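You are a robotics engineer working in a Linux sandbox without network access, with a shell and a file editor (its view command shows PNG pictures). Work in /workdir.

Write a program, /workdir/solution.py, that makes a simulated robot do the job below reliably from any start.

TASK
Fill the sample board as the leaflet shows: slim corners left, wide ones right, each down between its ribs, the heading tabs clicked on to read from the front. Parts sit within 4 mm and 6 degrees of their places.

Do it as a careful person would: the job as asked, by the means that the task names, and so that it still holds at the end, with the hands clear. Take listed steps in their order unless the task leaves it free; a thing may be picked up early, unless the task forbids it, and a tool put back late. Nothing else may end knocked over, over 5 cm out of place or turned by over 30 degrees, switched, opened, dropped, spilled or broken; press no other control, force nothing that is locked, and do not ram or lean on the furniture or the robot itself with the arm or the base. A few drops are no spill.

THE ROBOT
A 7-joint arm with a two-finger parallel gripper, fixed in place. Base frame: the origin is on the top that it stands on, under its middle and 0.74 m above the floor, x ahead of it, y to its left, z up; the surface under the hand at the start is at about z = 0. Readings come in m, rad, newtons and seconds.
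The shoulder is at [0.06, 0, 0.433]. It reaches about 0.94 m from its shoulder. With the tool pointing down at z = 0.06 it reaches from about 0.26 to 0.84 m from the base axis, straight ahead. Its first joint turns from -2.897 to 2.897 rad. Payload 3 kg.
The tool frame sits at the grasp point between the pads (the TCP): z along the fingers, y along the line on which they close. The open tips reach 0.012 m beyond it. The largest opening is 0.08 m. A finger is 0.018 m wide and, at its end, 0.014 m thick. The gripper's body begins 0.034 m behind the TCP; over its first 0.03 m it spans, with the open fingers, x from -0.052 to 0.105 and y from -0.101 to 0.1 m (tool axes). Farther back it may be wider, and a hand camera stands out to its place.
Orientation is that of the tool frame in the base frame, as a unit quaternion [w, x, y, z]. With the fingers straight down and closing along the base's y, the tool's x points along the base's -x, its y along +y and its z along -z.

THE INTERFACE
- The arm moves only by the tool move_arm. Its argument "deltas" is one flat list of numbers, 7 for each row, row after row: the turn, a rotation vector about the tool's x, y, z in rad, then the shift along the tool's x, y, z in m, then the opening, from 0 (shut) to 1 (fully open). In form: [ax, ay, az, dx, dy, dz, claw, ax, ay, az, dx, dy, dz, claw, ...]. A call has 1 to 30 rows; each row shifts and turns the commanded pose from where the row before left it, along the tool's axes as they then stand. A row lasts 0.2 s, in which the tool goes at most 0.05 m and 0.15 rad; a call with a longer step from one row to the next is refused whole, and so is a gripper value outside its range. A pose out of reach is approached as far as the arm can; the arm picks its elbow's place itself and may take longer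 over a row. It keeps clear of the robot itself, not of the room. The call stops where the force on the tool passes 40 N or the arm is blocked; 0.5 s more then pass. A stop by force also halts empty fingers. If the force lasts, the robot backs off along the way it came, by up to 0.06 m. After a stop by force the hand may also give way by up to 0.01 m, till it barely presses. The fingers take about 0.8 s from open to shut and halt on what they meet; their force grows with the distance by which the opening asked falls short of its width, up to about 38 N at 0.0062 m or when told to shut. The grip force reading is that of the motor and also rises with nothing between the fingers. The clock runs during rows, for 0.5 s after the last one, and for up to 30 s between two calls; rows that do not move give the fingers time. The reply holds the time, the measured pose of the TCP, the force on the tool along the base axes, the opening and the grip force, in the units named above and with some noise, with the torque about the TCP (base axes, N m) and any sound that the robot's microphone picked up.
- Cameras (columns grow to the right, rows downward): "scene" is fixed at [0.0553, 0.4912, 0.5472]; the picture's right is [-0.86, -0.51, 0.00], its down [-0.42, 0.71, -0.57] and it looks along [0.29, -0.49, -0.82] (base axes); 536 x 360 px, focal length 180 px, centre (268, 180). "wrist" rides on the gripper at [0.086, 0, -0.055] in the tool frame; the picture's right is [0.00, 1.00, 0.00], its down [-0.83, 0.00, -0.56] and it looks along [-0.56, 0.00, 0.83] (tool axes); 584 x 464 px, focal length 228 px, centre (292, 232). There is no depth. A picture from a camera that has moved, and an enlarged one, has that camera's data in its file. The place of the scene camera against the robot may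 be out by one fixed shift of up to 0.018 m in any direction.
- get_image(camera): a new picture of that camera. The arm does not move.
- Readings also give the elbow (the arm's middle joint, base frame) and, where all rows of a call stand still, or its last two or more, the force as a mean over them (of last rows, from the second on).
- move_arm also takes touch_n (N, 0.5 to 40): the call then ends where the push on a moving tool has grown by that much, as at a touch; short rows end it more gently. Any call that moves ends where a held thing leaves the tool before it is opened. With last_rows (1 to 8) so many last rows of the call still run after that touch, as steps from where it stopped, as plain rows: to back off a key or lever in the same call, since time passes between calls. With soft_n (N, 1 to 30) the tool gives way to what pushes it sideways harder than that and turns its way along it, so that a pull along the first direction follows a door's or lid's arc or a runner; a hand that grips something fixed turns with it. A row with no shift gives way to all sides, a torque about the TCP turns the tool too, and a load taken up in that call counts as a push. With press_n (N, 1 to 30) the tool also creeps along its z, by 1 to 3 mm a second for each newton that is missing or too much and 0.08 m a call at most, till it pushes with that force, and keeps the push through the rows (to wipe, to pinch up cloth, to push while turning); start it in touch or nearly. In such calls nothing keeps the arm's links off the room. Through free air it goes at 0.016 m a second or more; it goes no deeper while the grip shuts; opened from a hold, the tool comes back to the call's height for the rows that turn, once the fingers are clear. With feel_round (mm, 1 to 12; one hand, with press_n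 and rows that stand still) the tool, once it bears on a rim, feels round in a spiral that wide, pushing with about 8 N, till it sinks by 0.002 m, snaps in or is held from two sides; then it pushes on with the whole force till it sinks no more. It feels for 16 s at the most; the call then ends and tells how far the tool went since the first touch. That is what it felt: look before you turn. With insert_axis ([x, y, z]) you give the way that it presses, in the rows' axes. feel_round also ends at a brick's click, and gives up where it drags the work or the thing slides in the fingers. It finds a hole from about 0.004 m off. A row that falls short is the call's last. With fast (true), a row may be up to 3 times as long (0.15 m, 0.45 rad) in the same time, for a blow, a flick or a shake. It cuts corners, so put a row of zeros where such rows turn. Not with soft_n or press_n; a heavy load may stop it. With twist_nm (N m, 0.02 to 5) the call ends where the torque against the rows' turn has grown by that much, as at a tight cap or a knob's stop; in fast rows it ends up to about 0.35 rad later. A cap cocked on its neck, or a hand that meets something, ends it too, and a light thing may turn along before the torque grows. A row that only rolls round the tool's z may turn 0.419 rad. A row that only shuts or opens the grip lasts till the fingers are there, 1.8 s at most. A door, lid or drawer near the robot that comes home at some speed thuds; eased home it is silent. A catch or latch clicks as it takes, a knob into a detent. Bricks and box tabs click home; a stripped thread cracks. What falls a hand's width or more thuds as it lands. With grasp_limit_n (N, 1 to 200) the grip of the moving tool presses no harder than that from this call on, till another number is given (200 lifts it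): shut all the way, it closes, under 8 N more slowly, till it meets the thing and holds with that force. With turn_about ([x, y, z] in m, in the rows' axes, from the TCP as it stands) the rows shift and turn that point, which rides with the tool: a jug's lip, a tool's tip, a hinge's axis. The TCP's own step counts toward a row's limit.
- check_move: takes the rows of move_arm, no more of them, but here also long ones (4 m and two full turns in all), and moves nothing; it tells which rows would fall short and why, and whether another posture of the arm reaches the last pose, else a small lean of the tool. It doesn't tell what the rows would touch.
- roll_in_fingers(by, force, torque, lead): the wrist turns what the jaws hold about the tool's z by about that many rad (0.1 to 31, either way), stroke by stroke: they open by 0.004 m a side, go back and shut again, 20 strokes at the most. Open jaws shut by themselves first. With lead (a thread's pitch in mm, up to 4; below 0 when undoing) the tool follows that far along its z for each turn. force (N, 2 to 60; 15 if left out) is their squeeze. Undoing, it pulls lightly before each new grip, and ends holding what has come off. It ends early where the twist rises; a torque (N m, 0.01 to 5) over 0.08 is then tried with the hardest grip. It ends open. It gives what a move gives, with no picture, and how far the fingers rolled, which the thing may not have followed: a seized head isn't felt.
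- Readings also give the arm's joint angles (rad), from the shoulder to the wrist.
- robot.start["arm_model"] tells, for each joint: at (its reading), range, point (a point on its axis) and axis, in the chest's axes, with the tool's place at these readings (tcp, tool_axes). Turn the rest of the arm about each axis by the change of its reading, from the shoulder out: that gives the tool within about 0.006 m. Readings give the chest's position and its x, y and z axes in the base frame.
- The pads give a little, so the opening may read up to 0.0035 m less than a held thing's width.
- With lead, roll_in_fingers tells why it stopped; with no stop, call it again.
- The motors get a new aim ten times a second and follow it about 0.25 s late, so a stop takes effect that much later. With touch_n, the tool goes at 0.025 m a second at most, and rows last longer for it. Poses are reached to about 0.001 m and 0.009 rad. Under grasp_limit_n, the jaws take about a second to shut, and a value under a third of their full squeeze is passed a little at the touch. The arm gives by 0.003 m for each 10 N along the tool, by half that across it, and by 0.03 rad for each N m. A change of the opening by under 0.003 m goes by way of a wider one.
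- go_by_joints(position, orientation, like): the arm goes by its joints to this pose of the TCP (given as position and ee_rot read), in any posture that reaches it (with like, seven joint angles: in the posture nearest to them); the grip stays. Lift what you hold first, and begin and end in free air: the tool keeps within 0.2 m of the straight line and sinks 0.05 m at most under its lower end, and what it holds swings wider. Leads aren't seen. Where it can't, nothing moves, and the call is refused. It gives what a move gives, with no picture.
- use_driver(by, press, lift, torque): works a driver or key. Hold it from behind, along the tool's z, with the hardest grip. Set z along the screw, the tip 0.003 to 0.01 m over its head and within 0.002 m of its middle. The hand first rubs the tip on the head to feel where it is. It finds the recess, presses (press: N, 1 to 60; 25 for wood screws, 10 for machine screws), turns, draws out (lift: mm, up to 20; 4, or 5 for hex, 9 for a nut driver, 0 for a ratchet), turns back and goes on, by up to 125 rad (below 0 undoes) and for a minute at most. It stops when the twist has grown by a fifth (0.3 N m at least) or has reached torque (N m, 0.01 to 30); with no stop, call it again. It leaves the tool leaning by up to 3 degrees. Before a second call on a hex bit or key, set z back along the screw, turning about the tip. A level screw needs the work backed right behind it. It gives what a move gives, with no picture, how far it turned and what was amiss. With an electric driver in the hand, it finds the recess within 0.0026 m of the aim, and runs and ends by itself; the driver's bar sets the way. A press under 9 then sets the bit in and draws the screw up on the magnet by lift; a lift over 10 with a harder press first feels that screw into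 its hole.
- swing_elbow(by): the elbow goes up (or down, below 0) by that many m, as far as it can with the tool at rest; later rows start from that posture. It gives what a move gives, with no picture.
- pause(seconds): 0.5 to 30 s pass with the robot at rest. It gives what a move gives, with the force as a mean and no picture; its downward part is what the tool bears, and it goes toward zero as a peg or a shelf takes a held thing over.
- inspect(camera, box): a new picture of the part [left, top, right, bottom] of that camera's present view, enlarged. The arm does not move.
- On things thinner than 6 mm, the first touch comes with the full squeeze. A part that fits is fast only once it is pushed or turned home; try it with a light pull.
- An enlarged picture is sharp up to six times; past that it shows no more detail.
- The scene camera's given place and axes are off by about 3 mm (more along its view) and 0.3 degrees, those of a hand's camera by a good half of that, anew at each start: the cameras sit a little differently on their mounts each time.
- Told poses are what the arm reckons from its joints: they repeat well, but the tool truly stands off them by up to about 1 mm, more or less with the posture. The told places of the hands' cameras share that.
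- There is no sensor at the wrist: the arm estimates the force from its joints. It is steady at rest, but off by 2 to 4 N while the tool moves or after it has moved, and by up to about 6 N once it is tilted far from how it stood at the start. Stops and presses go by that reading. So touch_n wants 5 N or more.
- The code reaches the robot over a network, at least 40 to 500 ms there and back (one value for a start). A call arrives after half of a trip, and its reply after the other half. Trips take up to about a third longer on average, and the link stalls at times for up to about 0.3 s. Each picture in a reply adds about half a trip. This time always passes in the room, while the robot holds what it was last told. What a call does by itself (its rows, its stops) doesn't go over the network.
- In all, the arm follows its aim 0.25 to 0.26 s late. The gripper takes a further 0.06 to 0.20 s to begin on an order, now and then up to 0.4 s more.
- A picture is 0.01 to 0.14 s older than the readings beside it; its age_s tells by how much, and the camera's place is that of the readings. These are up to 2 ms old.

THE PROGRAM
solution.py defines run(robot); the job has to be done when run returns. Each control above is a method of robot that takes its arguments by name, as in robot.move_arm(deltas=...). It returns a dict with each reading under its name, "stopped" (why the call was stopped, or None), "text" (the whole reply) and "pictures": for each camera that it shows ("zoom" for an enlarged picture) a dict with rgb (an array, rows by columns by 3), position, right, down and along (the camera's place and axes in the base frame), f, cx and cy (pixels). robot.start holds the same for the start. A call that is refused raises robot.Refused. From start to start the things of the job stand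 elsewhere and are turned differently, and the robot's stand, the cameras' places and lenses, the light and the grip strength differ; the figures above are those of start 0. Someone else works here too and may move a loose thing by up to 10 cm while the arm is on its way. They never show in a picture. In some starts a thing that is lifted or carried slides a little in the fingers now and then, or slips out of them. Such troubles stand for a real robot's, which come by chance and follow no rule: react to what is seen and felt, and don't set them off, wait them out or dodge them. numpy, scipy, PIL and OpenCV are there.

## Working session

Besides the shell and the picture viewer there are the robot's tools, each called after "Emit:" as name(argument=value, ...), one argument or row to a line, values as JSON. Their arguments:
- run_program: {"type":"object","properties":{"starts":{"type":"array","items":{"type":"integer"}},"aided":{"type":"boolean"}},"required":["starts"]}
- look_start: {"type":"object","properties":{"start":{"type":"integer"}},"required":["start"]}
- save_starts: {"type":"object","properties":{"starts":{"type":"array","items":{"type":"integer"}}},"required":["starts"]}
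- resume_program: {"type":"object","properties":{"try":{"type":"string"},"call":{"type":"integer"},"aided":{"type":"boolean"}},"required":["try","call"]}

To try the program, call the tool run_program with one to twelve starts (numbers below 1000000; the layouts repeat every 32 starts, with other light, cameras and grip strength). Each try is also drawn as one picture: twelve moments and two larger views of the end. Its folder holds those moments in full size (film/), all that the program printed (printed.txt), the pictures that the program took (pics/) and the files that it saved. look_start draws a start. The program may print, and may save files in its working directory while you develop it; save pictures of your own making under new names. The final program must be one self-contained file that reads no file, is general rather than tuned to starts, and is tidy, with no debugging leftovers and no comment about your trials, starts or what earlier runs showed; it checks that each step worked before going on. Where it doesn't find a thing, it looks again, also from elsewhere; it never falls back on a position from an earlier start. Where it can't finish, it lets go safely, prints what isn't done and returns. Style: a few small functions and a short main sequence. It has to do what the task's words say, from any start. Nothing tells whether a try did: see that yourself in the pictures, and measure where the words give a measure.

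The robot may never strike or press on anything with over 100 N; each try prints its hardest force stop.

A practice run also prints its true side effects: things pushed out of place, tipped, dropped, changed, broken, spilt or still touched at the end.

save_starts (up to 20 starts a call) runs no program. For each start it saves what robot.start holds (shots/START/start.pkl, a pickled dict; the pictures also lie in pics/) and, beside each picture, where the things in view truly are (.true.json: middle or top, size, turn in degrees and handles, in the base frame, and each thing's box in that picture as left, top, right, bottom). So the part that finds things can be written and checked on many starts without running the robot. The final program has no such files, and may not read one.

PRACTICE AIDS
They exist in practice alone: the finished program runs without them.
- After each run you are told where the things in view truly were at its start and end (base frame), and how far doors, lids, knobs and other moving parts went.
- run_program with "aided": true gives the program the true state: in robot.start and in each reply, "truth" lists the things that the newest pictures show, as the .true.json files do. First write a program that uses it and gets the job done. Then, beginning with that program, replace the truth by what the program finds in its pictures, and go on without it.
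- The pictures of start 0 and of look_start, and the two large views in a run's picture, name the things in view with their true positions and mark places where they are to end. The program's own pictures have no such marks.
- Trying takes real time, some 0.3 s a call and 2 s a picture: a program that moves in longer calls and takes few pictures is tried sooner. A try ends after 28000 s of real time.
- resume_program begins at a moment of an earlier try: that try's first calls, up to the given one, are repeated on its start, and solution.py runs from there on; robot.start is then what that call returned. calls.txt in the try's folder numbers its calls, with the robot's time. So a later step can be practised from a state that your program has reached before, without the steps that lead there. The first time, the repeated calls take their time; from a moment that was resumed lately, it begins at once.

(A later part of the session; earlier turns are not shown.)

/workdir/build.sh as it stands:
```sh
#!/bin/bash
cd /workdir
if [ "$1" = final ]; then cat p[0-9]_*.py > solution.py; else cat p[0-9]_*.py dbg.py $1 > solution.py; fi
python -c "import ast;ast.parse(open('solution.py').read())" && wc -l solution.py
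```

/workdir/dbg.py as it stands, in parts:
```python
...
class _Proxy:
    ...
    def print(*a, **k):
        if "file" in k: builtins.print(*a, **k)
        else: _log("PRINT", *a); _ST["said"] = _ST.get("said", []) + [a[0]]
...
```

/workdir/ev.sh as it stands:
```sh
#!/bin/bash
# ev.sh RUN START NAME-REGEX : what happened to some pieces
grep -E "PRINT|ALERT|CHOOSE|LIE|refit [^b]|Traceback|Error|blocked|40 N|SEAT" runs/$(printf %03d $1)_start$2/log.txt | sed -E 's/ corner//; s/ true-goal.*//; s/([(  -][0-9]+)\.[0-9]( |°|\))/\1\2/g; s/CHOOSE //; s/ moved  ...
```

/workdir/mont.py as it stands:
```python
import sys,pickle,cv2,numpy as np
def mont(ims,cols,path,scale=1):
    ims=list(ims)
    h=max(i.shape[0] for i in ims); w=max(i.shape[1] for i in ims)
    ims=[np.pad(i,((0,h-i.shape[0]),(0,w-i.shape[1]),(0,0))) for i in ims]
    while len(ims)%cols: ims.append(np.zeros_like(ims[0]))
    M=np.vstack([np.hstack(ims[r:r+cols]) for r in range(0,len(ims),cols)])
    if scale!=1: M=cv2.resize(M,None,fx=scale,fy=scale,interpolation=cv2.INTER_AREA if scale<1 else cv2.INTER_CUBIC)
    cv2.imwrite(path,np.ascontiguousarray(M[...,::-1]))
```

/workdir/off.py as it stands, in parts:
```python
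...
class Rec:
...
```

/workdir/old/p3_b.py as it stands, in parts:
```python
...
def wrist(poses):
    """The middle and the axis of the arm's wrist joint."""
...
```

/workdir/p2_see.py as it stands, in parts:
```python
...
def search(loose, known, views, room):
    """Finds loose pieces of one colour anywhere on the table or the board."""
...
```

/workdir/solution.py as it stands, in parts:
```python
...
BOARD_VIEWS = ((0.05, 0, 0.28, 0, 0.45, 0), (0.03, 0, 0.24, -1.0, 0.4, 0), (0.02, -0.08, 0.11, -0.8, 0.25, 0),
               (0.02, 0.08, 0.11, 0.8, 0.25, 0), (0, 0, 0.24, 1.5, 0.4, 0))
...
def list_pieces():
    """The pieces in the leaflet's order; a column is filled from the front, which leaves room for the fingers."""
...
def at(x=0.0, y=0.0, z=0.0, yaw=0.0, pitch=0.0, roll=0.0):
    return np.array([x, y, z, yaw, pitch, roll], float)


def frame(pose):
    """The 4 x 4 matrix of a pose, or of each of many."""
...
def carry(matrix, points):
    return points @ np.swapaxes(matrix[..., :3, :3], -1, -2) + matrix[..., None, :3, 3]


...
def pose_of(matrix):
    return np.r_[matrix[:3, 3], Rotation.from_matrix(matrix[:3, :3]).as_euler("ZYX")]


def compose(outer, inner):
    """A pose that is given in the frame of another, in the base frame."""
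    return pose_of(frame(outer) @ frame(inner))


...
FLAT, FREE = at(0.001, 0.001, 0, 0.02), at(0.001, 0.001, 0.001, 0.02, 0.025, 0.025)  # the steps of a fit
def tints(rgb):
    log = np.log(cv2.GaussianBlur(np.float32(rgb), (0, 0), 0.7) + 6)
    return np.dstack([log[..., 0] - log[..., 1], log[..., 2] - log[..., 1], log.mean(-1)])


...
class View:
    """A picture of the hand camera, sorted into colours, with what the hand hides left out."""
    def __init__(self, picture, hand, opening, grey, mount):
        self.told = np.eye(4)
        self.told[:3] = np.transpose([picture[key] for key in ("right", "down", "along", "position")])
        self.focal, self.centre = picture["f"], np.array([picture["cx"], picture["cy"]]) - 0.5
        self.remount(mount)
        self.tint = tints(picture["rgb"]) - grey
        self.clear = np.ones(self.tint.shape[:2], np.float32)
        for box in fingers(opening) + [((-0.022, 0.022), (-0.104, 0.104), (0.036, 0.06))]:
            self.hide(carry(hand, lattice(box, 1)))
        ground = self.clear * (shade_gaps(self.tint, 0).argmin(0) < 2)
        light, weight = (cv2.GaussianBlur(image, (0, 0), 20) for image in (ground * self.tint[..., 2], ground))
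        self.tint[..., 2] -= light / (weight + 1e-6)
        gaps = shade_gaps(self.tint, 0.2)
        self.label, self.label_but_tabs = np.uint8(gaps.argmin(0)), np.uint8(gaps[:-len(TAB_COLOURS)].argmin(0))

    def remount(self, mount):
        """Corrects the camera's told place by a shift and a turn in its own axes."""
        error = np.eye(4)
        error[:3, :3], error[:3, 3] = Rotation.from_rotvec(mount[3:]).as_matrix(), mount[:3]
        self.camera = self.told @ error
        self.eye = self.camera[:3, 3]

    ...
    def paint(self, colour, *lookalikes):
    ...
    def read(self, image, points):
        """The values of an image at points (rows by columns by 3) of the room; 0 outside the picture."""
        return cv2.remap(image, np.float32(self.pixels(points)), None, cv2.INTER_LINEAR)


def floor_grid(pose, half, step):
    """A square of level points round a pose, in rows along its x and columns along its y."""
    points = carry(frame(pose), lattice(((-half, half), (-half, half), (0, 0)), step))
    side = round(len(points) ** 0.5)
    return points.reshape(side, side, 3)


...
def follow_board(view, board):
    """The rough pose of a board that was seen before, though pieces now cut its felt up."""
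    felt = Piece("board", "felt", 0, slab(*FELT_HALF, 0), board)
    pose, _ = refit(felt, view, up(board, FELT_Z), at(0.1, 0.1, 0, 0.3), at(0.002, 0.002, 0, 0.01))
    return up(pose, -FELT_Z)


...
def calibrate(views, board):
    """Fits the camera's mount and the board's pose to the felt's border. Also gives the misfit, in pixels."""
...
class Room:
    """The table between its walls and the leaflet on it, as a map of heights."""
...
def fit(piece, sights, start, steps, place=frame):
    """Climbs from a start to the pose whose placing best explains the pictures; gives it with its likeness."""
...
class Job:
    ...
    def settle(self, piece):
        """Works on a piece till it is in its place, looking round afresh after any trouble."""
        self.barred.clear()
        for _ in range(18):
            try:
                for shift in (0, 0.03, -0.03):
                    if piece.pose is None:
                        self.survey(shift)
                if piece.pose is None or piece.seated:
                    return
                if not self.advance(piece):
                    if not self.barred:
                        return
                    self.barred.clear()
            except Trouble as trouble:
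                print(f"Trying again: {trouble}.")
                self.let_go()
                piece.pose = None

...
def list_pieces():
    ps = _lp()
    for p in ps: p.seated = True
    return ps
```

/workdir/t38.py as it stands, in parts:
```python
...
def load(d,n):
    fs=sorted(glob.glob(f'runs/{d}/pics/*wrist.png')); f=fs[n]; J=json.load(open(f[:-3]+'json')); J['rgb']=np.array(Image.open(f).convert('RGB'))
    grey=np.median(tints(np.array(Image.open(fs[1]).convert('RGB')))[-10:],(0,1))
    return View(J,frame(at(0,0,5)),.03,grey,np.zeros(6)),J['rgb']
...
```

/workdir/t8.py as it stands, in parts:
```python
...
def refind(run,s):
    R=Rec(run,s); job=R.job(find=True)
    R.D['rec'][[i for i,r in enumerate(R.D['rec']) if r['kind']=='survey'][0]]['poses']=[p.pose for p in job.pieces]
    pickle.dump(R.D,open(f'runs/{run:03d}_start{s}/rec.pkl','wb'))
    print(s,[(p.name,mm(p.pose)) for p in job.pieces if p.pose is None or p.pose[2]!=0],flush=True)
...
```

```bash
cd /workdir && ./ev.sh 34 85 150 | head -30; grep FOUND runs/034_start85/log.txt | grep -oE "^\[[0-9]+\]|[a-z]+ gold:[^;]*" | tr '\n' ' '
```

```text
[42] slim gold up at (321 283.8 15 129.2°) grasp (57 6.0 15 0.0°) w 0.012 to (125 300.0 0 129.5°)
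[50] refit slim gold pic 11 score 0.98 err (-0 -2 1.0 -0°)
[62] refit slim gold pic 12 score 0.98 err (0 -1 0.0 0°)
[62] slim gold up at (124 299.5 0 129.5°) NO WAY
[62] medium gold up at (308 176.1 16 128.9°) NO WAY
[62] wide gold up at (330 391.3 19 128.9°) grasp (33 4.0 18 -90°) w 0.066 to (175 500.0 0 129.5°)
[68] refit wide gold pic 13 score 0.97 err (0 -2 0.0 -0°)
[79] refit wide gold pic 14 score 0.99 err (0 -2 0.0 0°)
[79] wide gold up at (175 498.5 0 129.5°) NO WAY
[123] slim gold up at (122 299.7 0 128.9°) grasp (33 6.0 18 -90°) w 0.066 to goal
[132] refit slim gold pic 25 score 0.98 err (1 -2 0.0 -0°)
[142] SEAT slim gold True (-0 0.2 -0 -0°) False
[145] refit slim gold pic 27 score 0.89 err (1 -4 0.0 -2°)
[145] medium gold up at (308 176.1 16 129.2°) NO WAY
[145] wide gold up at (174 499.1 0 129.8°) NO WAY
[188] medium gold up at (308 176.1 16 129.2°) NO WAY
[188] wide gold up at (174 499.0 0 129.8°) NO WAY
[228] PRINT Not done: medium gold, wide gold corner
[42] slim gold:(321.2 283.8 15.0 129.2°) medium gold:(308.6 176.1 16.3 128.9°) wide gold:(330.8 391.3 19.0 128.9°) [123] slim gold:(122.6 299.7 0.0 128.9°) medium gold:(308.5 176.1 16.5 129.2°) wide gold:(174.2 499.1 0.0 129.8°) [188] slim gold:= medium gold:(308.6 176.1 16.0 129.2°) wide gold:(174.6 499.0 0.0 129.8°) [228] slim gold:= medium gold:(308.6 176.3 16.5 129.2°) wide gold:(174.4 499.0 0.0 129.8°) 
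```

```bash
cd /workdir && cat > t54.py <<'E'
import glob,re,collections
C=collections.Counter(); rows=[]
for f in sorted(glob.glob('runs/0*_start*/log.txt')):
    if int(f[5:8])<19: continue
    n=0; last=None; kind='put'
    for l in open(f):
        if "'press_n': 10" in l: n+=1
        elif 'CHOOSE stroke' in l: kind='push'
        elif ' SEAT ' in l:
            m=re.search(r'SEAT (.*) (True|False) \(([-\d.]+) ([-\d.]+) ([-\d.]+)',l); tab='tab' in m[1]
            last=(f[5:16],m[1][:-7],kind,n,m[2],m[3],m[4],m[5]); C[tab,kind,m[2],min(n,8)]+=1; n=0; kind='put'
            if tab: last=None
        elif 'CHOOSE' in l: n=0; kind='put'; last=None
        elif last and ' refit ' in l and 'true-goal' in l:
            t=re.search(r'moved (\([^)]*\)).*true-goal (\(([-\d.]+) ([-\d.]+) ([-\d.]+)[^)]*\)|None)',l)
            if last[3]>6 or float(last[7])>1.3 or t[5] and abs(float(t[5]))>.6: print(*last,'| moved',t[1],'true',t[2])
            last=None
for k in sorted({k[:3] for k in C}): print(k,[C[k+(i,)] for i in range(9)])
E
python t54.py | cut -c1-150 | tail -32
```

```text
021_start10 medium gold put 0 True 0.6 0.8 1.6 | moved (1.7 -0.7 0.0 -1.4°) true (1.2 1.6 0.0 -0.4°)
021_start10 medium white put 2 True 1.7 2.0 1.8 | moved (2.0 1.0 0.0 0.0°) true (1.7 2.2 0.0 0.6°)
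021_start29 slim red put 35 False 3.9 -1.7 4.6 | moved (-58.5 21.5 0.0 0.3°) true None
021_start5/ wide brown put 2 True 0.6 0.1 1.8 | moved (2.0 -0.3 0.0 -0.9°) true (0.4 0.0 0.0 0.2°)
021_start5/ wide black put 1 True 0.8 0.0 1.8 | moved (2.2 -0.5 0.0 -1.4°) true (0.3 0.1 0.0 0.2°)
028_start15 slim gold put 17 True -0.9 -2.0 -0.1 | moved (1.0 -1.5 0.0 -1.1°) true (1.5 -0.6 0.0 -0.4°)
028_start22 medium white put 0 True 0.6 0.3 1.4 | moved (0.8 -0.5 0.0 -0.9°) true (-0.3 -0.5 0.0 0.4°)
028_start29 slim black put 0 True 0.9 -0.1 1.5 | moved (1.0 0.0 0.0 0.0°) true (-0.1 0.2 0.0 0.0°)
029_start16 wide brown put 0 True 0.9 0.2 1.5 | moved (0.3 1.0 0.0 0.3°) true (0.6 0.8 0.0 0.5°)
029_start4/ wide white put 8 True 3.9 0.4 0.6 | moved (2.2 -1.0 0.0 -0.3°) true (2.4 -0.6 0.0 1.0°)
029_start6/ slim brown put 0 True -0.2 -0.2 1.7 | moved (-0.3 0.0 0.0 0.3°) true (0.9 2.1 0.0 0.5°)
029_start6/ medium gold put 2 True 3.0 -0.3 1.7 | moved (-1.5 0.5 0.0 1.1°) true (0.9 2.4 0.0 0.5°)
030_start40 wide white put 1 True 1.4 0.4 1.4 | moved (0.5 -0.5 0.0 -1.1°) true (0.3 -0.9 0.0 0.2°)
030_start41 medium gold put 35 True 0.4 -0.6 2.4 | moved (0.3 -2.0 0.0 -1.4°) true (0.1 0.2 0.0 -0.1°)
030_start41 medium black put 0 True 0.5 0.1 1.4 | moved (0.0 -0.2 0.0 -0.3°) true (0.7 0.1 0.0 -0.1°)
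030_start43 medium white put 0 True 0.4 -0.8 1.5 | moved (1.5 -1.0 0.0 -1.1°) true (0.1 -1.1 0.0 -0.1°)
031_start50 wide brown put 1 True -0.2 0.6 1.7 | moved (0.5 -1.8 0.0 -0.3°) true (0.4 0.5 0.0 0.2°)
032_start57 medium white put 0 True 0.5 0.8 1.4 | moved (2.0 -1.5 0.0 -1.7°) true (0.2 0.5 0.0 0.5°)
033_start63 slim gold put 0 True -0.0 -0.2 1.5 | moved (-0.3 -0.3 0.0 -1.4°) true (0.3 -0.2 0.0 -0.4°)
033_start63 wide brown put 2 True 1.0 -0.3 1.4 | moved (-1.0 0.8 0.0 1.1°) true (1.2 -1.0 0.0 -0.3°)
033_start65 medium white put 35 False 0.7 -0.6 3.3 | moved (-2.0 0.5 0.0 -0.1°) true None
033_start65 wide red push 35 False 2.8 -2.9 4.6 | moved (-2.0 1.5 0.0 0.1°) true None
033_start74 slim white put 0 True 0.5 -0.2 1.5 | moved (1.5 -0.7 0.0 -1.4°) true (1.8 0.7 0.0 -0.2°)
033_start74 wide red push 35 False 1.7 -4.0 3.1 | moved (-2.0 2.0 0.0 -0.1°) true None
033_start85 slim gold put 20 True 2.4 1.9 1.6 | moved (3.5 -0.5 0.0 -0.9°) true None
(False, 'push', 'False') [0, 0, 0, 0, 0, 0, 0, 0, 4]
(False, 'push', 'True') [18, 1, 0, 2, 1, 2, 2, 0, 5]
(False, 'put', 'False') [0, 0, 0, 0, 0, 0, 0, 0, 2]
(False, 'put', 'True') [454, 94, 46, 4, 1, 0, 2, 0, 4]
(True, 'put', 'False') [0, 0, 0, 0, 0, 0, 0, 0, 2]
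(True, 'put', 'True') [91, 5, 1, 0, 0, 0, 5, 0, 16]
```

```bash
cd /workdir && grep -hE "SEAT.* tab " runs/0{19,20,21,28,29,30,31,32,33}_*/log.txt | awk '{print $5,$NF}' | sort | uniq -c; grep -E "SEAT.* tab True.*False$" runs/0{19,20,21,28,29,30,31,32,33}_*/log.txt | cut -c1-120; ls runs/033_start85/ runs/033_start85/pics | head -14; cat > fin2.py <<'E'
from off import *
import json
from PIL import Image
# fin2.py RUN STARTS : from the saved pictures alone: leaflet movement, the tabs' offsets, the board from above
L=Rec(33,85).looks[1]; told=lambda J: np.r_[np.transpose([J[k] for k in ('right','down','along','position')]),[[0,0,0,1]]]
C=np.linalg.inv(told(L['picture']))@L['hand']; run=int(sys.argv[1]); ims=[]
def load(fs,grey=None):
    Js=[dict(json.load(open(f[:-3]+'json')),rgb=np.array(Image.open(f).convert('RGB'))) for f in fs]
    grey=np.median(tints(Js[0]['rgb'])[-10:],(0,1)); V=[View(J,told(J)@C,.08,grey,np.zeros(6)) for J in Js]
    board=pose_of(told(Js[1])@C@np.linalg.inv(frame(BOARD_VIEWS[0])))*(1,1,0,1,0,0); board=follow_board(V[0],board)
    m,board,mis=calibrate(V[:6],board)
    for v in V: v.remount(m)
    return Js,V,board,Room(V,board)
for s in sys.argv[2:]:
    d=f'runs/{run:03d}_start{s}'; fs=[f for f in sorted(glob.glob(d+'/pics/*wrist.png'),key=lambda f:int(f.split('/')[-1].split('_')[0])) if not f.endswith('000_wrist.png')]
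    _,_,b0,r0=load(fs[:10]); Js,V,b,r=load(fs[-10:]); o=[]
    foot=lambda r: carry(frame(r.axes),np.array([[r.foot,y,0] for y in r.sides]))
    for p in list_pieces()[15:]:
        g=compose(b,p.slot); q,sc=fit(p,[(v,v.paint(p.colour)) for v in V],g,FLAT); o.append('%.1fmm/%.1f°'%(np.linalg.norm((q-g)[:2])*1e3,np.degrees(q[3]-g[3])))
    print(s,'leaflet %.0f mm, board %.0f mm, tabs'%(np.abs(foot(r)-foot(r0)).max()*1e3,np.linalg.norm((b-b0)[:2])*1e3),*o,'|',' '.join(open(d+'/printed.txt').read().replace('Trying again: ','').split('\n'))[:330],flush=True)
    im=np.ascontiguousarray(V[1].read(Js[1]['rgb'],floor_grid(compose(b,at(z=.027)),.175,.00125)[::-1,::-1])); cv2.putText(im,s,(2,276),0,.5,(255,255,0),1); ims.append(im)
mont(ims,5,'v/a.png')
E
python fin2.py 33 85 74; ./build.sh final; awk 'length>120' solution.py | wc -l
```

```text
      2 False False
    118 True True
runs/033_start85/:
calls.txt
film
film.png
log.txt
pics
printed.txt
rec.pkl
solution.py

runs/033_start85/pics:
000_scene.json
000_scene.png
000_wrist.json
85 leaflet 3 mm, board 1 mm, tabs 0.8mm/1.1° 1.7mm/0.0° 2.3mm/0.3° | 1 prints; last: The board is filled. 
74 leaflet 1 mm, board 5 mm, tabs 0.8mm/-0.6° 0.9mm/-0.3° 2.0mm/0.9° | 5 prints; last: The board is filled. 
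1273 solution.py
0
```

```bash
cd /workdir && python - <<'E'
import ast,re,collections
src=open('solution.py').read(); t=ast.parse(src)
names=[n.name for n in ast.walk(t) if isinstance(n,(ast.FunctionDef,ast.ClassDef))]
for n in t.body:
    if isinstance(n,ast.Assign): names+=[x.id for x in ast.walk(n) if isinstance(x,ast.Name) and isinstance(x.ctx,ast.Store)]
    if isinstance(n,(ast.Import,ast.ImportFrom)): names+=[a.asname or a.name for a in n.names]
names+=[x.attr for x in ast.walk(t) if isinstance(x,ast.Attribute) and isinstance(x.ctx,ast.Store)]
print('unused:',[n for n in set(names) if len(re.findall(r'\b'+n+r'\b',src))<2])
print(re.findall(r'truth|open\(|pickle|debug|start \d|\btrial run',src))
E
cp solution.py old/final_1.py
```

```text
unused: ['run']
['open(', 'open(', 'open(', 'open(', 'open(']
```

Emit:
run_program(
  starts=[117,131,200,301,413],
)

```text
start 117: the program ran to its end; ended at 811 s after 625 calls; force stops 0; side effects: none; picture: runs/035_start117/film.png
truly, at the start (base frame, m): sample board middle [0.308, 0.288, 0.011], turned -95.0 degrees; slim black corner sample middle [0.3, -0.014, 0.009], turned -90.0 degrees; slim white corner sample middle [0.372, 0.536, 0.009], turned -92.0 degrees; slim gold corner sample middle [0.372, -0.087, 0.009], turned -91.0 degrees; slim brown corner sample middle [0.218, 0.655, 0.009], turned -53.0 degrees; slim red corner sample middle [0.442, 0.533, 0.009], turned -87.0 degrees; medium black corner sample middle [0.204, -0.01, 0.009], turned -75.0 degrees; medium white corner sample middle [0.301, 0.535, 0.009], turned -91.0 degrees; medium gold corner sample middle [0.451, 0.65, 0.009], turned -89.0 degrees; medium brown corner sample middle [0.441, 0.034, 0.009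], turned -89.0 degrees; medium red corner sample middle [0.371, 0.037, 0.009], turned -94.0 degrees; wide black corner sample middle [0.439, -0.087, 0.009], turned -90.0 degrees; wide white corner sample middle [0.369, 0.658, 0.009], turned -92.0 degrees; wide gold corner sample middle [0.518, 0.037, 0.009], turned -85.0 degrees; wide brown corner sample middle [0.529, 0.671, 0.009], turned -90.0 degrees; wide red corner sample middle [0.509, 0.534, 0.009], turned -89.0 degrees
truly, at the end (base frame, m): sample board middle [0.309, 0.287, 0.011], turned -95.0 degrees; slim black corner sample middle [0.404, 0.387, 0.023], turned -96.0 degrees; slim white corner sample middle [0.354, 0.391, 0.023], turned -95.0 degrees; slim gold corner sample middle [0.304, 0.396, 0.023], turned -96.0 degrees; slim brown corner sample middle [0.253, 0.4, 0.023], turned -96.0 degrees; slim red corner sample middle [0.202, 0.405, 0.023], turned -95.0 degrees; medium black corner sample middle [0.393, 0.279, 0.023], turned -96.0 degrees; medium white corner sample middle [0.342, 0.284, 0.023], turned -95.0 degrees; medium gold corner sample middle [0.292, 0.289, 0.023], turned -95.0 degrees; medium brown corner sample middle [0.241, 0.293, 0.023], turned -96.0 degrees; medium red corner sample middle [0.19, 0.298, 0.023], turned -95.0 degrees; wide black corner sample middle [0.381, 0.171, 0.023], turned -96.0 degrees; wide white corner sample middle [0.331, 0.176, 0.023], turned -95.0 degrees; wide gold corner sample middle [0.28, 0.181, 0.023], turned -95.0 degrees; wide brown corner sample middle [0.229, 0.186, 0.023], turned -95.0 degrees; wide red corner sample middle [0.179, 0.19, 0.023], turned -95.0 degrees
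The board is filled.

start 131: the program ran to its end; ended at 797 s after 573 calls; force stops 0; side effects: none; picture: runs/035_start131/film.png
truly, at the start (base frame, m): sample board middle [0.347, -0.163, 0.011], turned -139.0 degrees; slim black corner sample middle [0.094, -0.264, 0.009], turned -117.0 degrees; slim white corner sample middle [0.533, 0.012, 0.009], turned -128.0 degrees; slim gold corner sample middle [0.092, -0.416, 0.009], turned -144.0 degrees; slim brown corner sample middle [0.585, 0.185, 0.009], turned -140.0 degrees; slim red corner sample middle [0.584, -0.042, 0.009], turned -132.0 degrees; medium black corner sample middle [0.018, -0.362, 0.009], turned -150.0 degrees; medium white corner sample middle [0.461, 0.078, 0.009], turned -160.0 degrees; medium gold corner sample middle [0.672, 0.043, 0.009], turned -132.0 degrees; medium brown corner sample middle [0.23, -0.393, 0.009], turned -134.0 degrees; medium red corner sample middle [0.182, -0.342, 0.009], turned -139.0 degrees; wide black corner sample middle [0.152, -0.479, 0.009], turned -138.0 degrees; wide white corner sample middle [0.62, 0.098, 0.009], turned -137.0 degrees; wide gold corner sample middle [0.277, -0.442, 0.009], turned -132.0 degrees; wide brown corner sample middle [0.723, -0.023, 0.009], turned -137.0 degrees; wide red corner sample middle [0.632, -0.088, 0.009], turned -134.0 degrees
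truly, at the end (base frame, m): sample board middle [0.347, -0.163, 0.011], turned -140.0 degrees; slim black corner sample middle [0.486, -0.159, 0.023], turned -139.0 degrees; slim white corner sample middle [0.453, -0.121, 0.023], turned -140.0 degrees; slim gold corner sample middle [0.419, -0.082, 0.023], turned -139.0 degrees; slim brown corner sample middle [0.387, -0.043, 0.023], turned -139.0 degrees; slim red corner sample middle [0.354, -0.004, 0.023], turned -140.0 degrees; medium black corner sample middle [0.402, -0.228, 0.023], turned -140.0 degrees; medium white corner sample middle [0.369, -0.189, 0.023], turned -139.0 degrees; medium gold corner sample middle [0.336, -0.151, 0.023], turned -139.0 degrees; medium brown corner sample middle [0.303, -0.112, 0.023], turned -140.0 degrees; medium red corner sample middle [0.27, -0.074, 0.023], turned -139.0 degrees; wide black corner sample middle [0.318, -0.297, 0.023], turned -140.0 degrees; wide white corner sample middle [0.286, -0.258, 0.023], turned -139.0 degrees; wide gold corner sample middle [0.252, -0.22, 0.023], turned -140.0 degrees; wide brown corner sample middle [0.22, -0.181, 0.023], turned -140.0 degrees; wide red corner sample middle [0.187, -0.141, 0.023], turned -139.0 degrees
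Trying again: the held thing left the tool.
The board is filled.

start 200: the program ran to its end; ended at 826 s after 652 calls; force stops 0; side effects: none; picture: runs/035_start200/film.png
truly, at the start (base frame, m): sample board middle [0.354, 0.296, 0.011], turned -91.0 degrees; slim black corner sample middle [0.296, 0.012, 0.009], turned -87.0 degrees; slim white corner sample middle [0.373, 0.536, 0.009], turned -92.0 degrees; slim gold corner sample middle [0.332, -0.122, 0.009], turned -79.0 degrees; slim brown corner sample middle [0.199, 0.675, 0.009], turned -60.0 degrees; slim red corner sample middle [0.441, 0.536, 0.009], turned -89.0 degrees; medium black corner sample middle [0.194, -0.001, 0.009], turned -121.0 degrees; medium white corner sample middle [0.187, 0.544, 0.009], turned -60.0 degrees; medium gold corner sample middle [0.441, 0.657, 0.009], turned -90.0 degrees; medium brown corner sample middle [0.441, 0.034, 0.009], turned -89.0 degrees; medium red corner sample middle [0.371, 0.037, 0.009], turned -94.0 degrees; wide black corner sample middle [0.441, -0.106, 0.009], turned -88.0 degrees; wide white corner sample middle [0.369, 0.658, 0.009], turned -92.0 degrees; wide gold corner sample middle [0.509, 0.033, 0.009], turned -87.0 degrees; wide brown corner sample middle [0.53, 0.69, 0.009], turned -107.0 degrees; wide red corner sample middle [0.509, 0.534, 0.009], turned -89.0 degrees
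truly, at the end (base frame, m): sample board middle [0.354, 0.296, 0.011], turned -91.0 degrees; slim black corner sample middle [0.443, 0.402, 0.023], turned -91.0 degrees; slim white corner sample middle [0.393, 0.402, 0.023], turned -91.0 degrees; slim gold corner sample middle [0.343, 0.404, 0.023], turned -91.0 degrees; slim brown corner sample middle [0.291, 0.404, 0.023], turned -92.0 degrees; slim red corner sample middle [0.24, 0.406, 0.023], turned -91.0 degrees; medium black corner sample middle [0.439, 0.294, 0.023], turned -92.0 degrees; medium white corner sample middle [0.388, 0.294, 0.023], turned -92.0 degrees; medium gold corner sample middle [0.338, 0.296, 0.023], turned -91.0 degrees; medium brown corner sample middle [0.287, 0.297, 0.023], turned -92.0 degrees; medium red corner sample middle [0.236, 0.298, 0.023], turned -91.0 degrees; wide black corner sample middle [0.435, 0.185, 0.023], turned -91.0 degrees; wide white corner sample middle [0.384, 0.186, 0.023], turned -92.0 degrees; wide gold corner sample middle [0.333, 0.187, 0.023], turned -91.0 degrees; wide brown corner sample middle [0.516, 0.742, 0.009], turned -107.0 degrees; wide red corner sample middle [0.232, 0.19, 0.023], turned -91.0 degrees
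Trying again: the wide brown corner is not where it was.
Not done: wide brown corner

start 301: the program ran to its end; ended at 799 s after 631 calls; force stops 1, the hardest at 40 N; side effects: none; picture: runs/035_start301/film.png
truly, at the start (base frame, m): sample board middle [0.303, 0.242, 0.011], turned -91.0 degrees; slim black corner sample middle [0.223, -0.014, 0.009], turned -95.0 degrees; slim white corner sample middle [0.373, 0.486, 0.009], turned -92.0 degrees; slim gold corner sample middle [0.335, -0.16, 0.009], turned -111.0 degrees; slim brown corner sample middle [0.278, 0.607, 0.009], turned -66.0 degrees; slim red corner sample middle [0.443, 0.483, 0.009], turned -87.0 degrees; medium black corner sample middle [0.228, -0.148, 0.009], turned -81.0 degrees; medium white corner sample middle [0.279, 0.483, 0.009], turned -98.0 degrees; medium gold corner sample middle [0.441, 0.607, 0.009], turned -90.0 degrees; medium brown corner sample middle [0.441, -0.016, 0.009], turned -89.0 degrees; medium red corner sample middle [0.371, -0.013, 0.009], turned -94.0 degrees; wide black corner sample middle [0.443, -0.174, 0.009], turned -88.0 degrees; wide white corner sample middle [0.369, 0.608, 0.009], turned -92.0 degrees; wide gold corner sample middle [0.509, -0.017, 0.009], turned -87.0 degrees; wide brown corner sample middle [0.533, 0.651, 0.009], turned -108.0 degrees; wide red corner sample middle [0.522, 0.497, 0.009], turned -91.0 degrees
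truly, at the end (base frame, m): sample board middle [0.302, 0.243, 0.011], turned -91.0 degrees; slim black corner sample middle [0.39, 0.349, 0.023], turned -91.0 degrees; slim white corner sample middle [0.339, 0.35, 0.023], turned -91.0 degrees; slim gold corner sample middle [0.289, 0.351, 0.023], turned -91.0 degrees; slim brown corner sample middle [0.238, 0.353, 0.023], turned -91.0 degrees; slim red corner sample middle [0.186, 0.353, 0.023], turned -91.0 degrees; medium black corner sample middle [0.386, 0.241, 0.023], turned -91.0 degrees; medium white corner sample middle [0.336, 0.242, 0.023], turned -91.0 degrees; medium gold corner sample middle [0.285, 0.243, 0.023], turned -91.0 degrees; medium brown corner sample middle [0.234, 0.244, 0.023], turned -91.0 degrees; medium red corner sample middle [0.183, 0.245, 0.023], turned -91.0 degrees; wide black corner sample middle [0.382, 0.133, 0.023], turned -91.0 degrees; wide white corner sample middle [0.331, 0.134, 0.023], turned -91.0 degrees; wide gold corner sample middle [0.281, 0.135, 0.023], turned -91.0 degrees; wide brown corner sample middle [0.23, 0.136, 0.023], turned -91.0 degrees; wide red corner sample middle [0.178, 0.137, 0.023], turned -91.0 degrees
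The board is filled.

start 413: the program ran to its end; ended at 738 s after 586 calls; force stops 0; side effects: none; picture: runs/035_start413/film.png
truly, at the start (base frame, m): sample board middle [0.329, 0.125, 0.011], turned -89.0 degrees; slim black corner sample middle [0.299, -0.13, 0.009], turned -90.0 degrees; slim white corner sample middle [0.373, 0.386, 0.009], turned -92.0 degrees; slim brown corner sample middle [0.179, 0.468, 0.009], turned -62.0 degrees; slim red corner sample middle [0.443, 0.383, 0.009], turned -87.0 degrees; medium black corner sample middle [0.189, -0.161, 0.009], turned -63.0 degrees; medium white corner sample middle [0.297, 0.394, 0.009], turned -92.0 degrees; medium gold corner sample middle [0.441, 0.507, 0.009], turned -90.0 degrees; medium brown corner sample middle [0.441, -0.116, 0.009], turned -89.0 degrees; medium red corner sample middle [0.371, -0.113, 0.009], turned -94.0 degrees; wide white corner sample middle [0.369, 0.508, 0.009], turned -92.0 degrees; wide gold corner sample middle [0.509, -0.117, 0.009], turned -87.0 degrees; wide brown corner sample middle [0.518, 0.539, 0.009], turned -92.0 degrees; wide red corner sample middle [0.523, 0.404, 0.009], turned -94.0 degrees; green heading tab middle [0.59, -0.25, 0.007], turned -75.0 degrees; blue heading tab middle [0.631, 0.445, 0.007], turned -93.0 degrees
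truly, at the end (base frame, m): sample board middle [0.329, 0.124, 0.011], turned -89.0 degrees; slim black corner sample middle [0.414, 0.233, 0.023], turned -89.0 degrees; slim white corner sample middle [0.364, 0.233, 0.023], turned -89.0 degrees; slim gold corner sample middle [0.312, 0.232, 0.023], turned -89.0 degrees; slim brown corner sample middle [0.262, 0.231, 0.023], turned -89.0 degrees; slim red corner sample middle [0.211, 0.231, 0.023], turned -89.0 degrees; medium black corner sample middle [0.414, 0.125, 0.023], turned -89.0 degrees; medium white corner sample middle [0.363, 0.125, 0.023], turned -89.0 degrees; medium gold corner sample middle [0.312, 0.124, 0.023], turned -89.0 degrees; medium brown corner sample middle [0.261, 0.123, 0.023], turned -89.0 degrees; medium red corner sample middle [0.21, 0.122, 0.023], turned -89.0 degrees; wide black corner sample middle [0.413, 0.018, 0.023], turned -89.0 degrees; wide white corner sample middle [0.363, 0.017, 0.023], turned -89.0 degrees; wide gold corner sample middle [0.312, 0.016, 0.023], turned -90.0 degrees; wide brown corner sample middle [0.261, 0.015, 0.023], turned -89.0 degrees; wide red corner sample middle [0.21, 0.014, 0.023], turned -90.0 degrees
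The board is filled.
```

```bash
cd /workdir && ls && ls runs | tail -10 && cat fin2.py && ls runs/035_start200 runs/035_start200/pics && cat runs/035_start200/printed.txt
```

```text
ba.npy
ba.py
bt.py
build.sh
cr.py
dbg.py
e.sh
e1.py
e2.py
e3.py
e4.py
ed.py
ev.sh
faces.pkl
fin.py
fin2.py
geo.py
lab.py
lg.sh
lib.py
m.py
mont.py
o13.txt
o28.txt
off.py
old
ov.py
p1_model.py
p2_see.py
p3_plan.py
p4_act.py
pics
runs
shots
sl.sh
solution.py
st.py
start0
t.py
t10.py
t11.py
t12.py
t13.py
t14.py
t15.py
t16.py
t17.py
t18.py
t19.py
t2.py
t20.py
t21.py
t22.py
t23.py
t24.py
t25.py
t26.py
t27.py
t28.py
t29.py
t3.py
t30.py
t31.py
t32.py
t33.py
t34.py
t35.py
t36.py
t37.py
t38.py
t39.py
t4.py
t40.py
t41.py
t42.py
t43.py
t44.py
t45.py
t45b.py
t46.py
t47.py
t48.py
t48b.py
t49.py
t5.py
t50.py
t51.py
t52.py
t53.py
t54.py
t6.py
t7.py
t8.py
t9.py
truth.py
v
x_elbow.py
x_mixed.py
x_offsets.py
x_survey.py
x_tow.py
x_turn.py
033_start63
033_start65
033_start74
033_start85
034_start85
035_start117
035_start131
035_start200
035_start301
035_start413
from off import *
import json
from PIL import Image
# fin2.py RUN STARTS : from the saved pictures alone: leaflet movement, the tabs' offsets, the board from above
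L=Rec(33,85).looks[1]; told=lambda J: np.r_[np.transpose([J[k] for k in ('right','down','along','position')]),[[0,0,0,1]]]
C=np.linalg.inv(told(L['picture']))@L['hand']; run=int(sys.argv[1]); ims=[]
def load(fs,grey=None):
    Js=[dict(json.load(open(f[:-3]+'json')),rgb=np.array(Image.open(f).convert('RGB'))) for f in fs]
    grey=np.median(tints(Js[0]['rgb'])[-10:],(0,1)); V=[View(J,told(J)@C,.08,grey,np.zeros(6)) for J in Js]
    board=pose_of(told(Js[1])@C@np.linalg.inv(frame(BOARD_VIEWS[0])))*(1,1,0,1,0,0); board=follow_board(V[0],board)
    m,board,mis=calibrate(V[:6],board)
    for v in V: v.remount(m)
    return Js,V,board,Room(V,board)
for s in sys.argv[2:]:
    d=f'runs/{run:03d}_start{s}'; fs=[f for f in sorted(glob.glob(d+'/pics/*wrist.png'),key=lambda f:int(f.split('/')[-1].split('_')[0])) if not f.endswith('000_wrist.png')]
    _,_,b0,r0=load(fs[:10]); Js,V,b,r=load(fs[-10:]); o=[]
    foot=lambda r: carry(frame(r.axes),np.array([[r.foot,y,0] for y in r.sides]))
    for p in list_pieces()[15:]:
        g=compose(b,p.slot); q,sc=fit(p,[(v,v.paint(p.colour)) for v in V],g,FLAT); o.append('%.1fmm/%.1f°'%(np.linalg.norm((q-g)[:2])*1e3,np.degrees(q[3]-g[3])))
    print(s,'leaflet %.0f mm, board %.0f mm, tabs'%(np.abs(foot(r)-foot(r0)).max()*1e3,np.linalg.norm((b-b0)[:2])*1e3),*o,'|',' '.join(open(d+'/printed.txt').read().replace('Trying again: ','').split('\n'))[:330],flush=True)
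    im=np.ascontiguousarray(V[1].read(Js[1]['rgb'],floor_grid(compose(b,at(z=.027)),.175,.00125)[::-1,::-1])); cv2.putText(im,s,(2,276),0,.5,(255,255,0),1); ims.append(im)
mont(ims,5,'v/a.png')
runs/035_start200:
calls.txt
film
film.png
pics
printed.txt
solution.py

runs/035_start200/pics:
000_scene.json
000_scene.png
000_wrist.json
000_wrist.png
003_wrist.json
003_wrist.png
009_wrist.json
009_wrist.png
014_wrist.json
014_wrist.png
017_wrist.json
017_wrist.png
022_wrist.json
022_wrist.png
025_wrist.json
025_wrist.png
031_wrist.json
031_wrist.png
035_wrist.json
035_wrist.png
041_wrist.json
041_wrist.png
046_wrist.json
046_wrist.png
056_wrist.json
056_wrist.png
067_wrist.json
067_wrist.png
073_wrist.json
073_wrist.png
081_wrist.json
081_wrist.png
091_wrist.json
091_wrist.png
097_wrist.json
097_wrist.png
106_wrist.json
106_wrist.png
118_wrist.json
118_wrist.png
124_wrist.json
124_wrist.png
130_wrist.json
130_wrist.png
139_wrist.json
139_wrist.png
145_wrist.json
145_wrist.png
154_wrist.json
154_wrist.png
165_wrist.json
165_wrist.png
171_wrist.json
171_wrist.png
179_wrist.json
179_wrist.png
188_wrist.json
188_wrist.png
193_wrist.json
193_wrist.png
201_wrist.json
201_wrist.png
210_wrist.json
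210_wrist.png
215_wrist.json
215_wrist.png
224_wrist.json
224_wrist.png
235_wrist.json
235_wrist.png
240_wrist.json
240_wrist.png
247_wrist.json
247_wrist.png
256_wrist.json
256_wrist.png
261_wrist.json
261_wrist.png
269_wrist.json
269_wrist.png
280_wrist.json
280_wrist.png
286_wrist.json
286_wrist.png
293_wrist.json
293_wrist.png
305_wrist.json
305_wrist.png
313_wrist.json
313_wrist.png
326_wrist.json
326_wrist.png
337_wrist.json
337_wrist.png
342_wrist.json
342_wrist.png
346_wrist.json
346_wrist.png
348_wrist.json
348_wrist.png
353_wrist.json
353_wrist.png
356_wrist.json
356_wrist.png
360_wrist.json
360_wrist.png
364_wrist.json
364_wrist.png
373_wrist.json
373_wrist.png
377_wrist.json
377_wrist.png
384_wrist.json
384_wrist.png
392_wrist.json
392_wrist.png
397_wrist.json
397_wrist.png
406_wrist.json
406_wrist.png
416_wrist.json
416_wrist.png
422_wrist.json
422_wrist.png
428_wrist.json
428_wrist.png
436_wrist.json
436_wrist.png
442_wrist.json
442_wrist.png
450_wrist.json
450_wrist.png
463_wrist.json
463_wrist.png
472_wrist.json
472_wrist.png
482_wrist.json
482_wrist.png
487_wrist.json
487_wrist.png
495_wrist.json
495_wrist.png
509_wrist.json
509_wrist.png
515_wrist.json
515_wrist.png
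524_wrist.json
524_wrist.png
529_wrist.json
529_wrist.png
538_wrist.json
538_wrist.png
553_wrist.json
553_wrist.png
561_wrist.json
561_wrist.png
569_wrist.json
569_wrist.png
575_wrist.json
575_wrist.png
580_wrist.json
580_wrist.png
585_wrist.json
585_wrist.png
588_wrist.json
588_wrist.png
591_wrist.json
591_wrist.png
594_wrist.json
594_wrist.png
597_wrist.json
597_wrist.png
602_wrist.json
602_wrist.png
606_wrist.json
606_wrist.png
615_wrist.json
615_wrist.png
619_wrist.json
619_wrist.png
623_wrist.json
623_wrist.png
627_wrist.json
627_wrist.png
630_wrist.json
630_wrist.png
633_wrist.json
633_wrist.png
637_wrist.json
637_wrist.png
640_wrist.json
640_wrist.png
645_wrist.json
645_wrist.png
649_wrist.json
649_wrist.png
657_wrist.json
657_wrist.png
661_wrist.json
661_wrist.png
665_wrist.json
665_wrist.png
669_wrist.json
669_wrist.png
674_wrist.json
674_wrist.png
677_wrist.json
677_wrist.png
681_wrist.json
681_wrist.png
684_wrist.json
684_wrist.png
688_wrist.json
688_wrist.png
692_wrist.json
692_wrist.png
700_wrist.json
700_wrist.png
704_wrist.json
704_wrist.png
Trying again: the wide brown corner is not where it was.
Not done: wide brown corner
```

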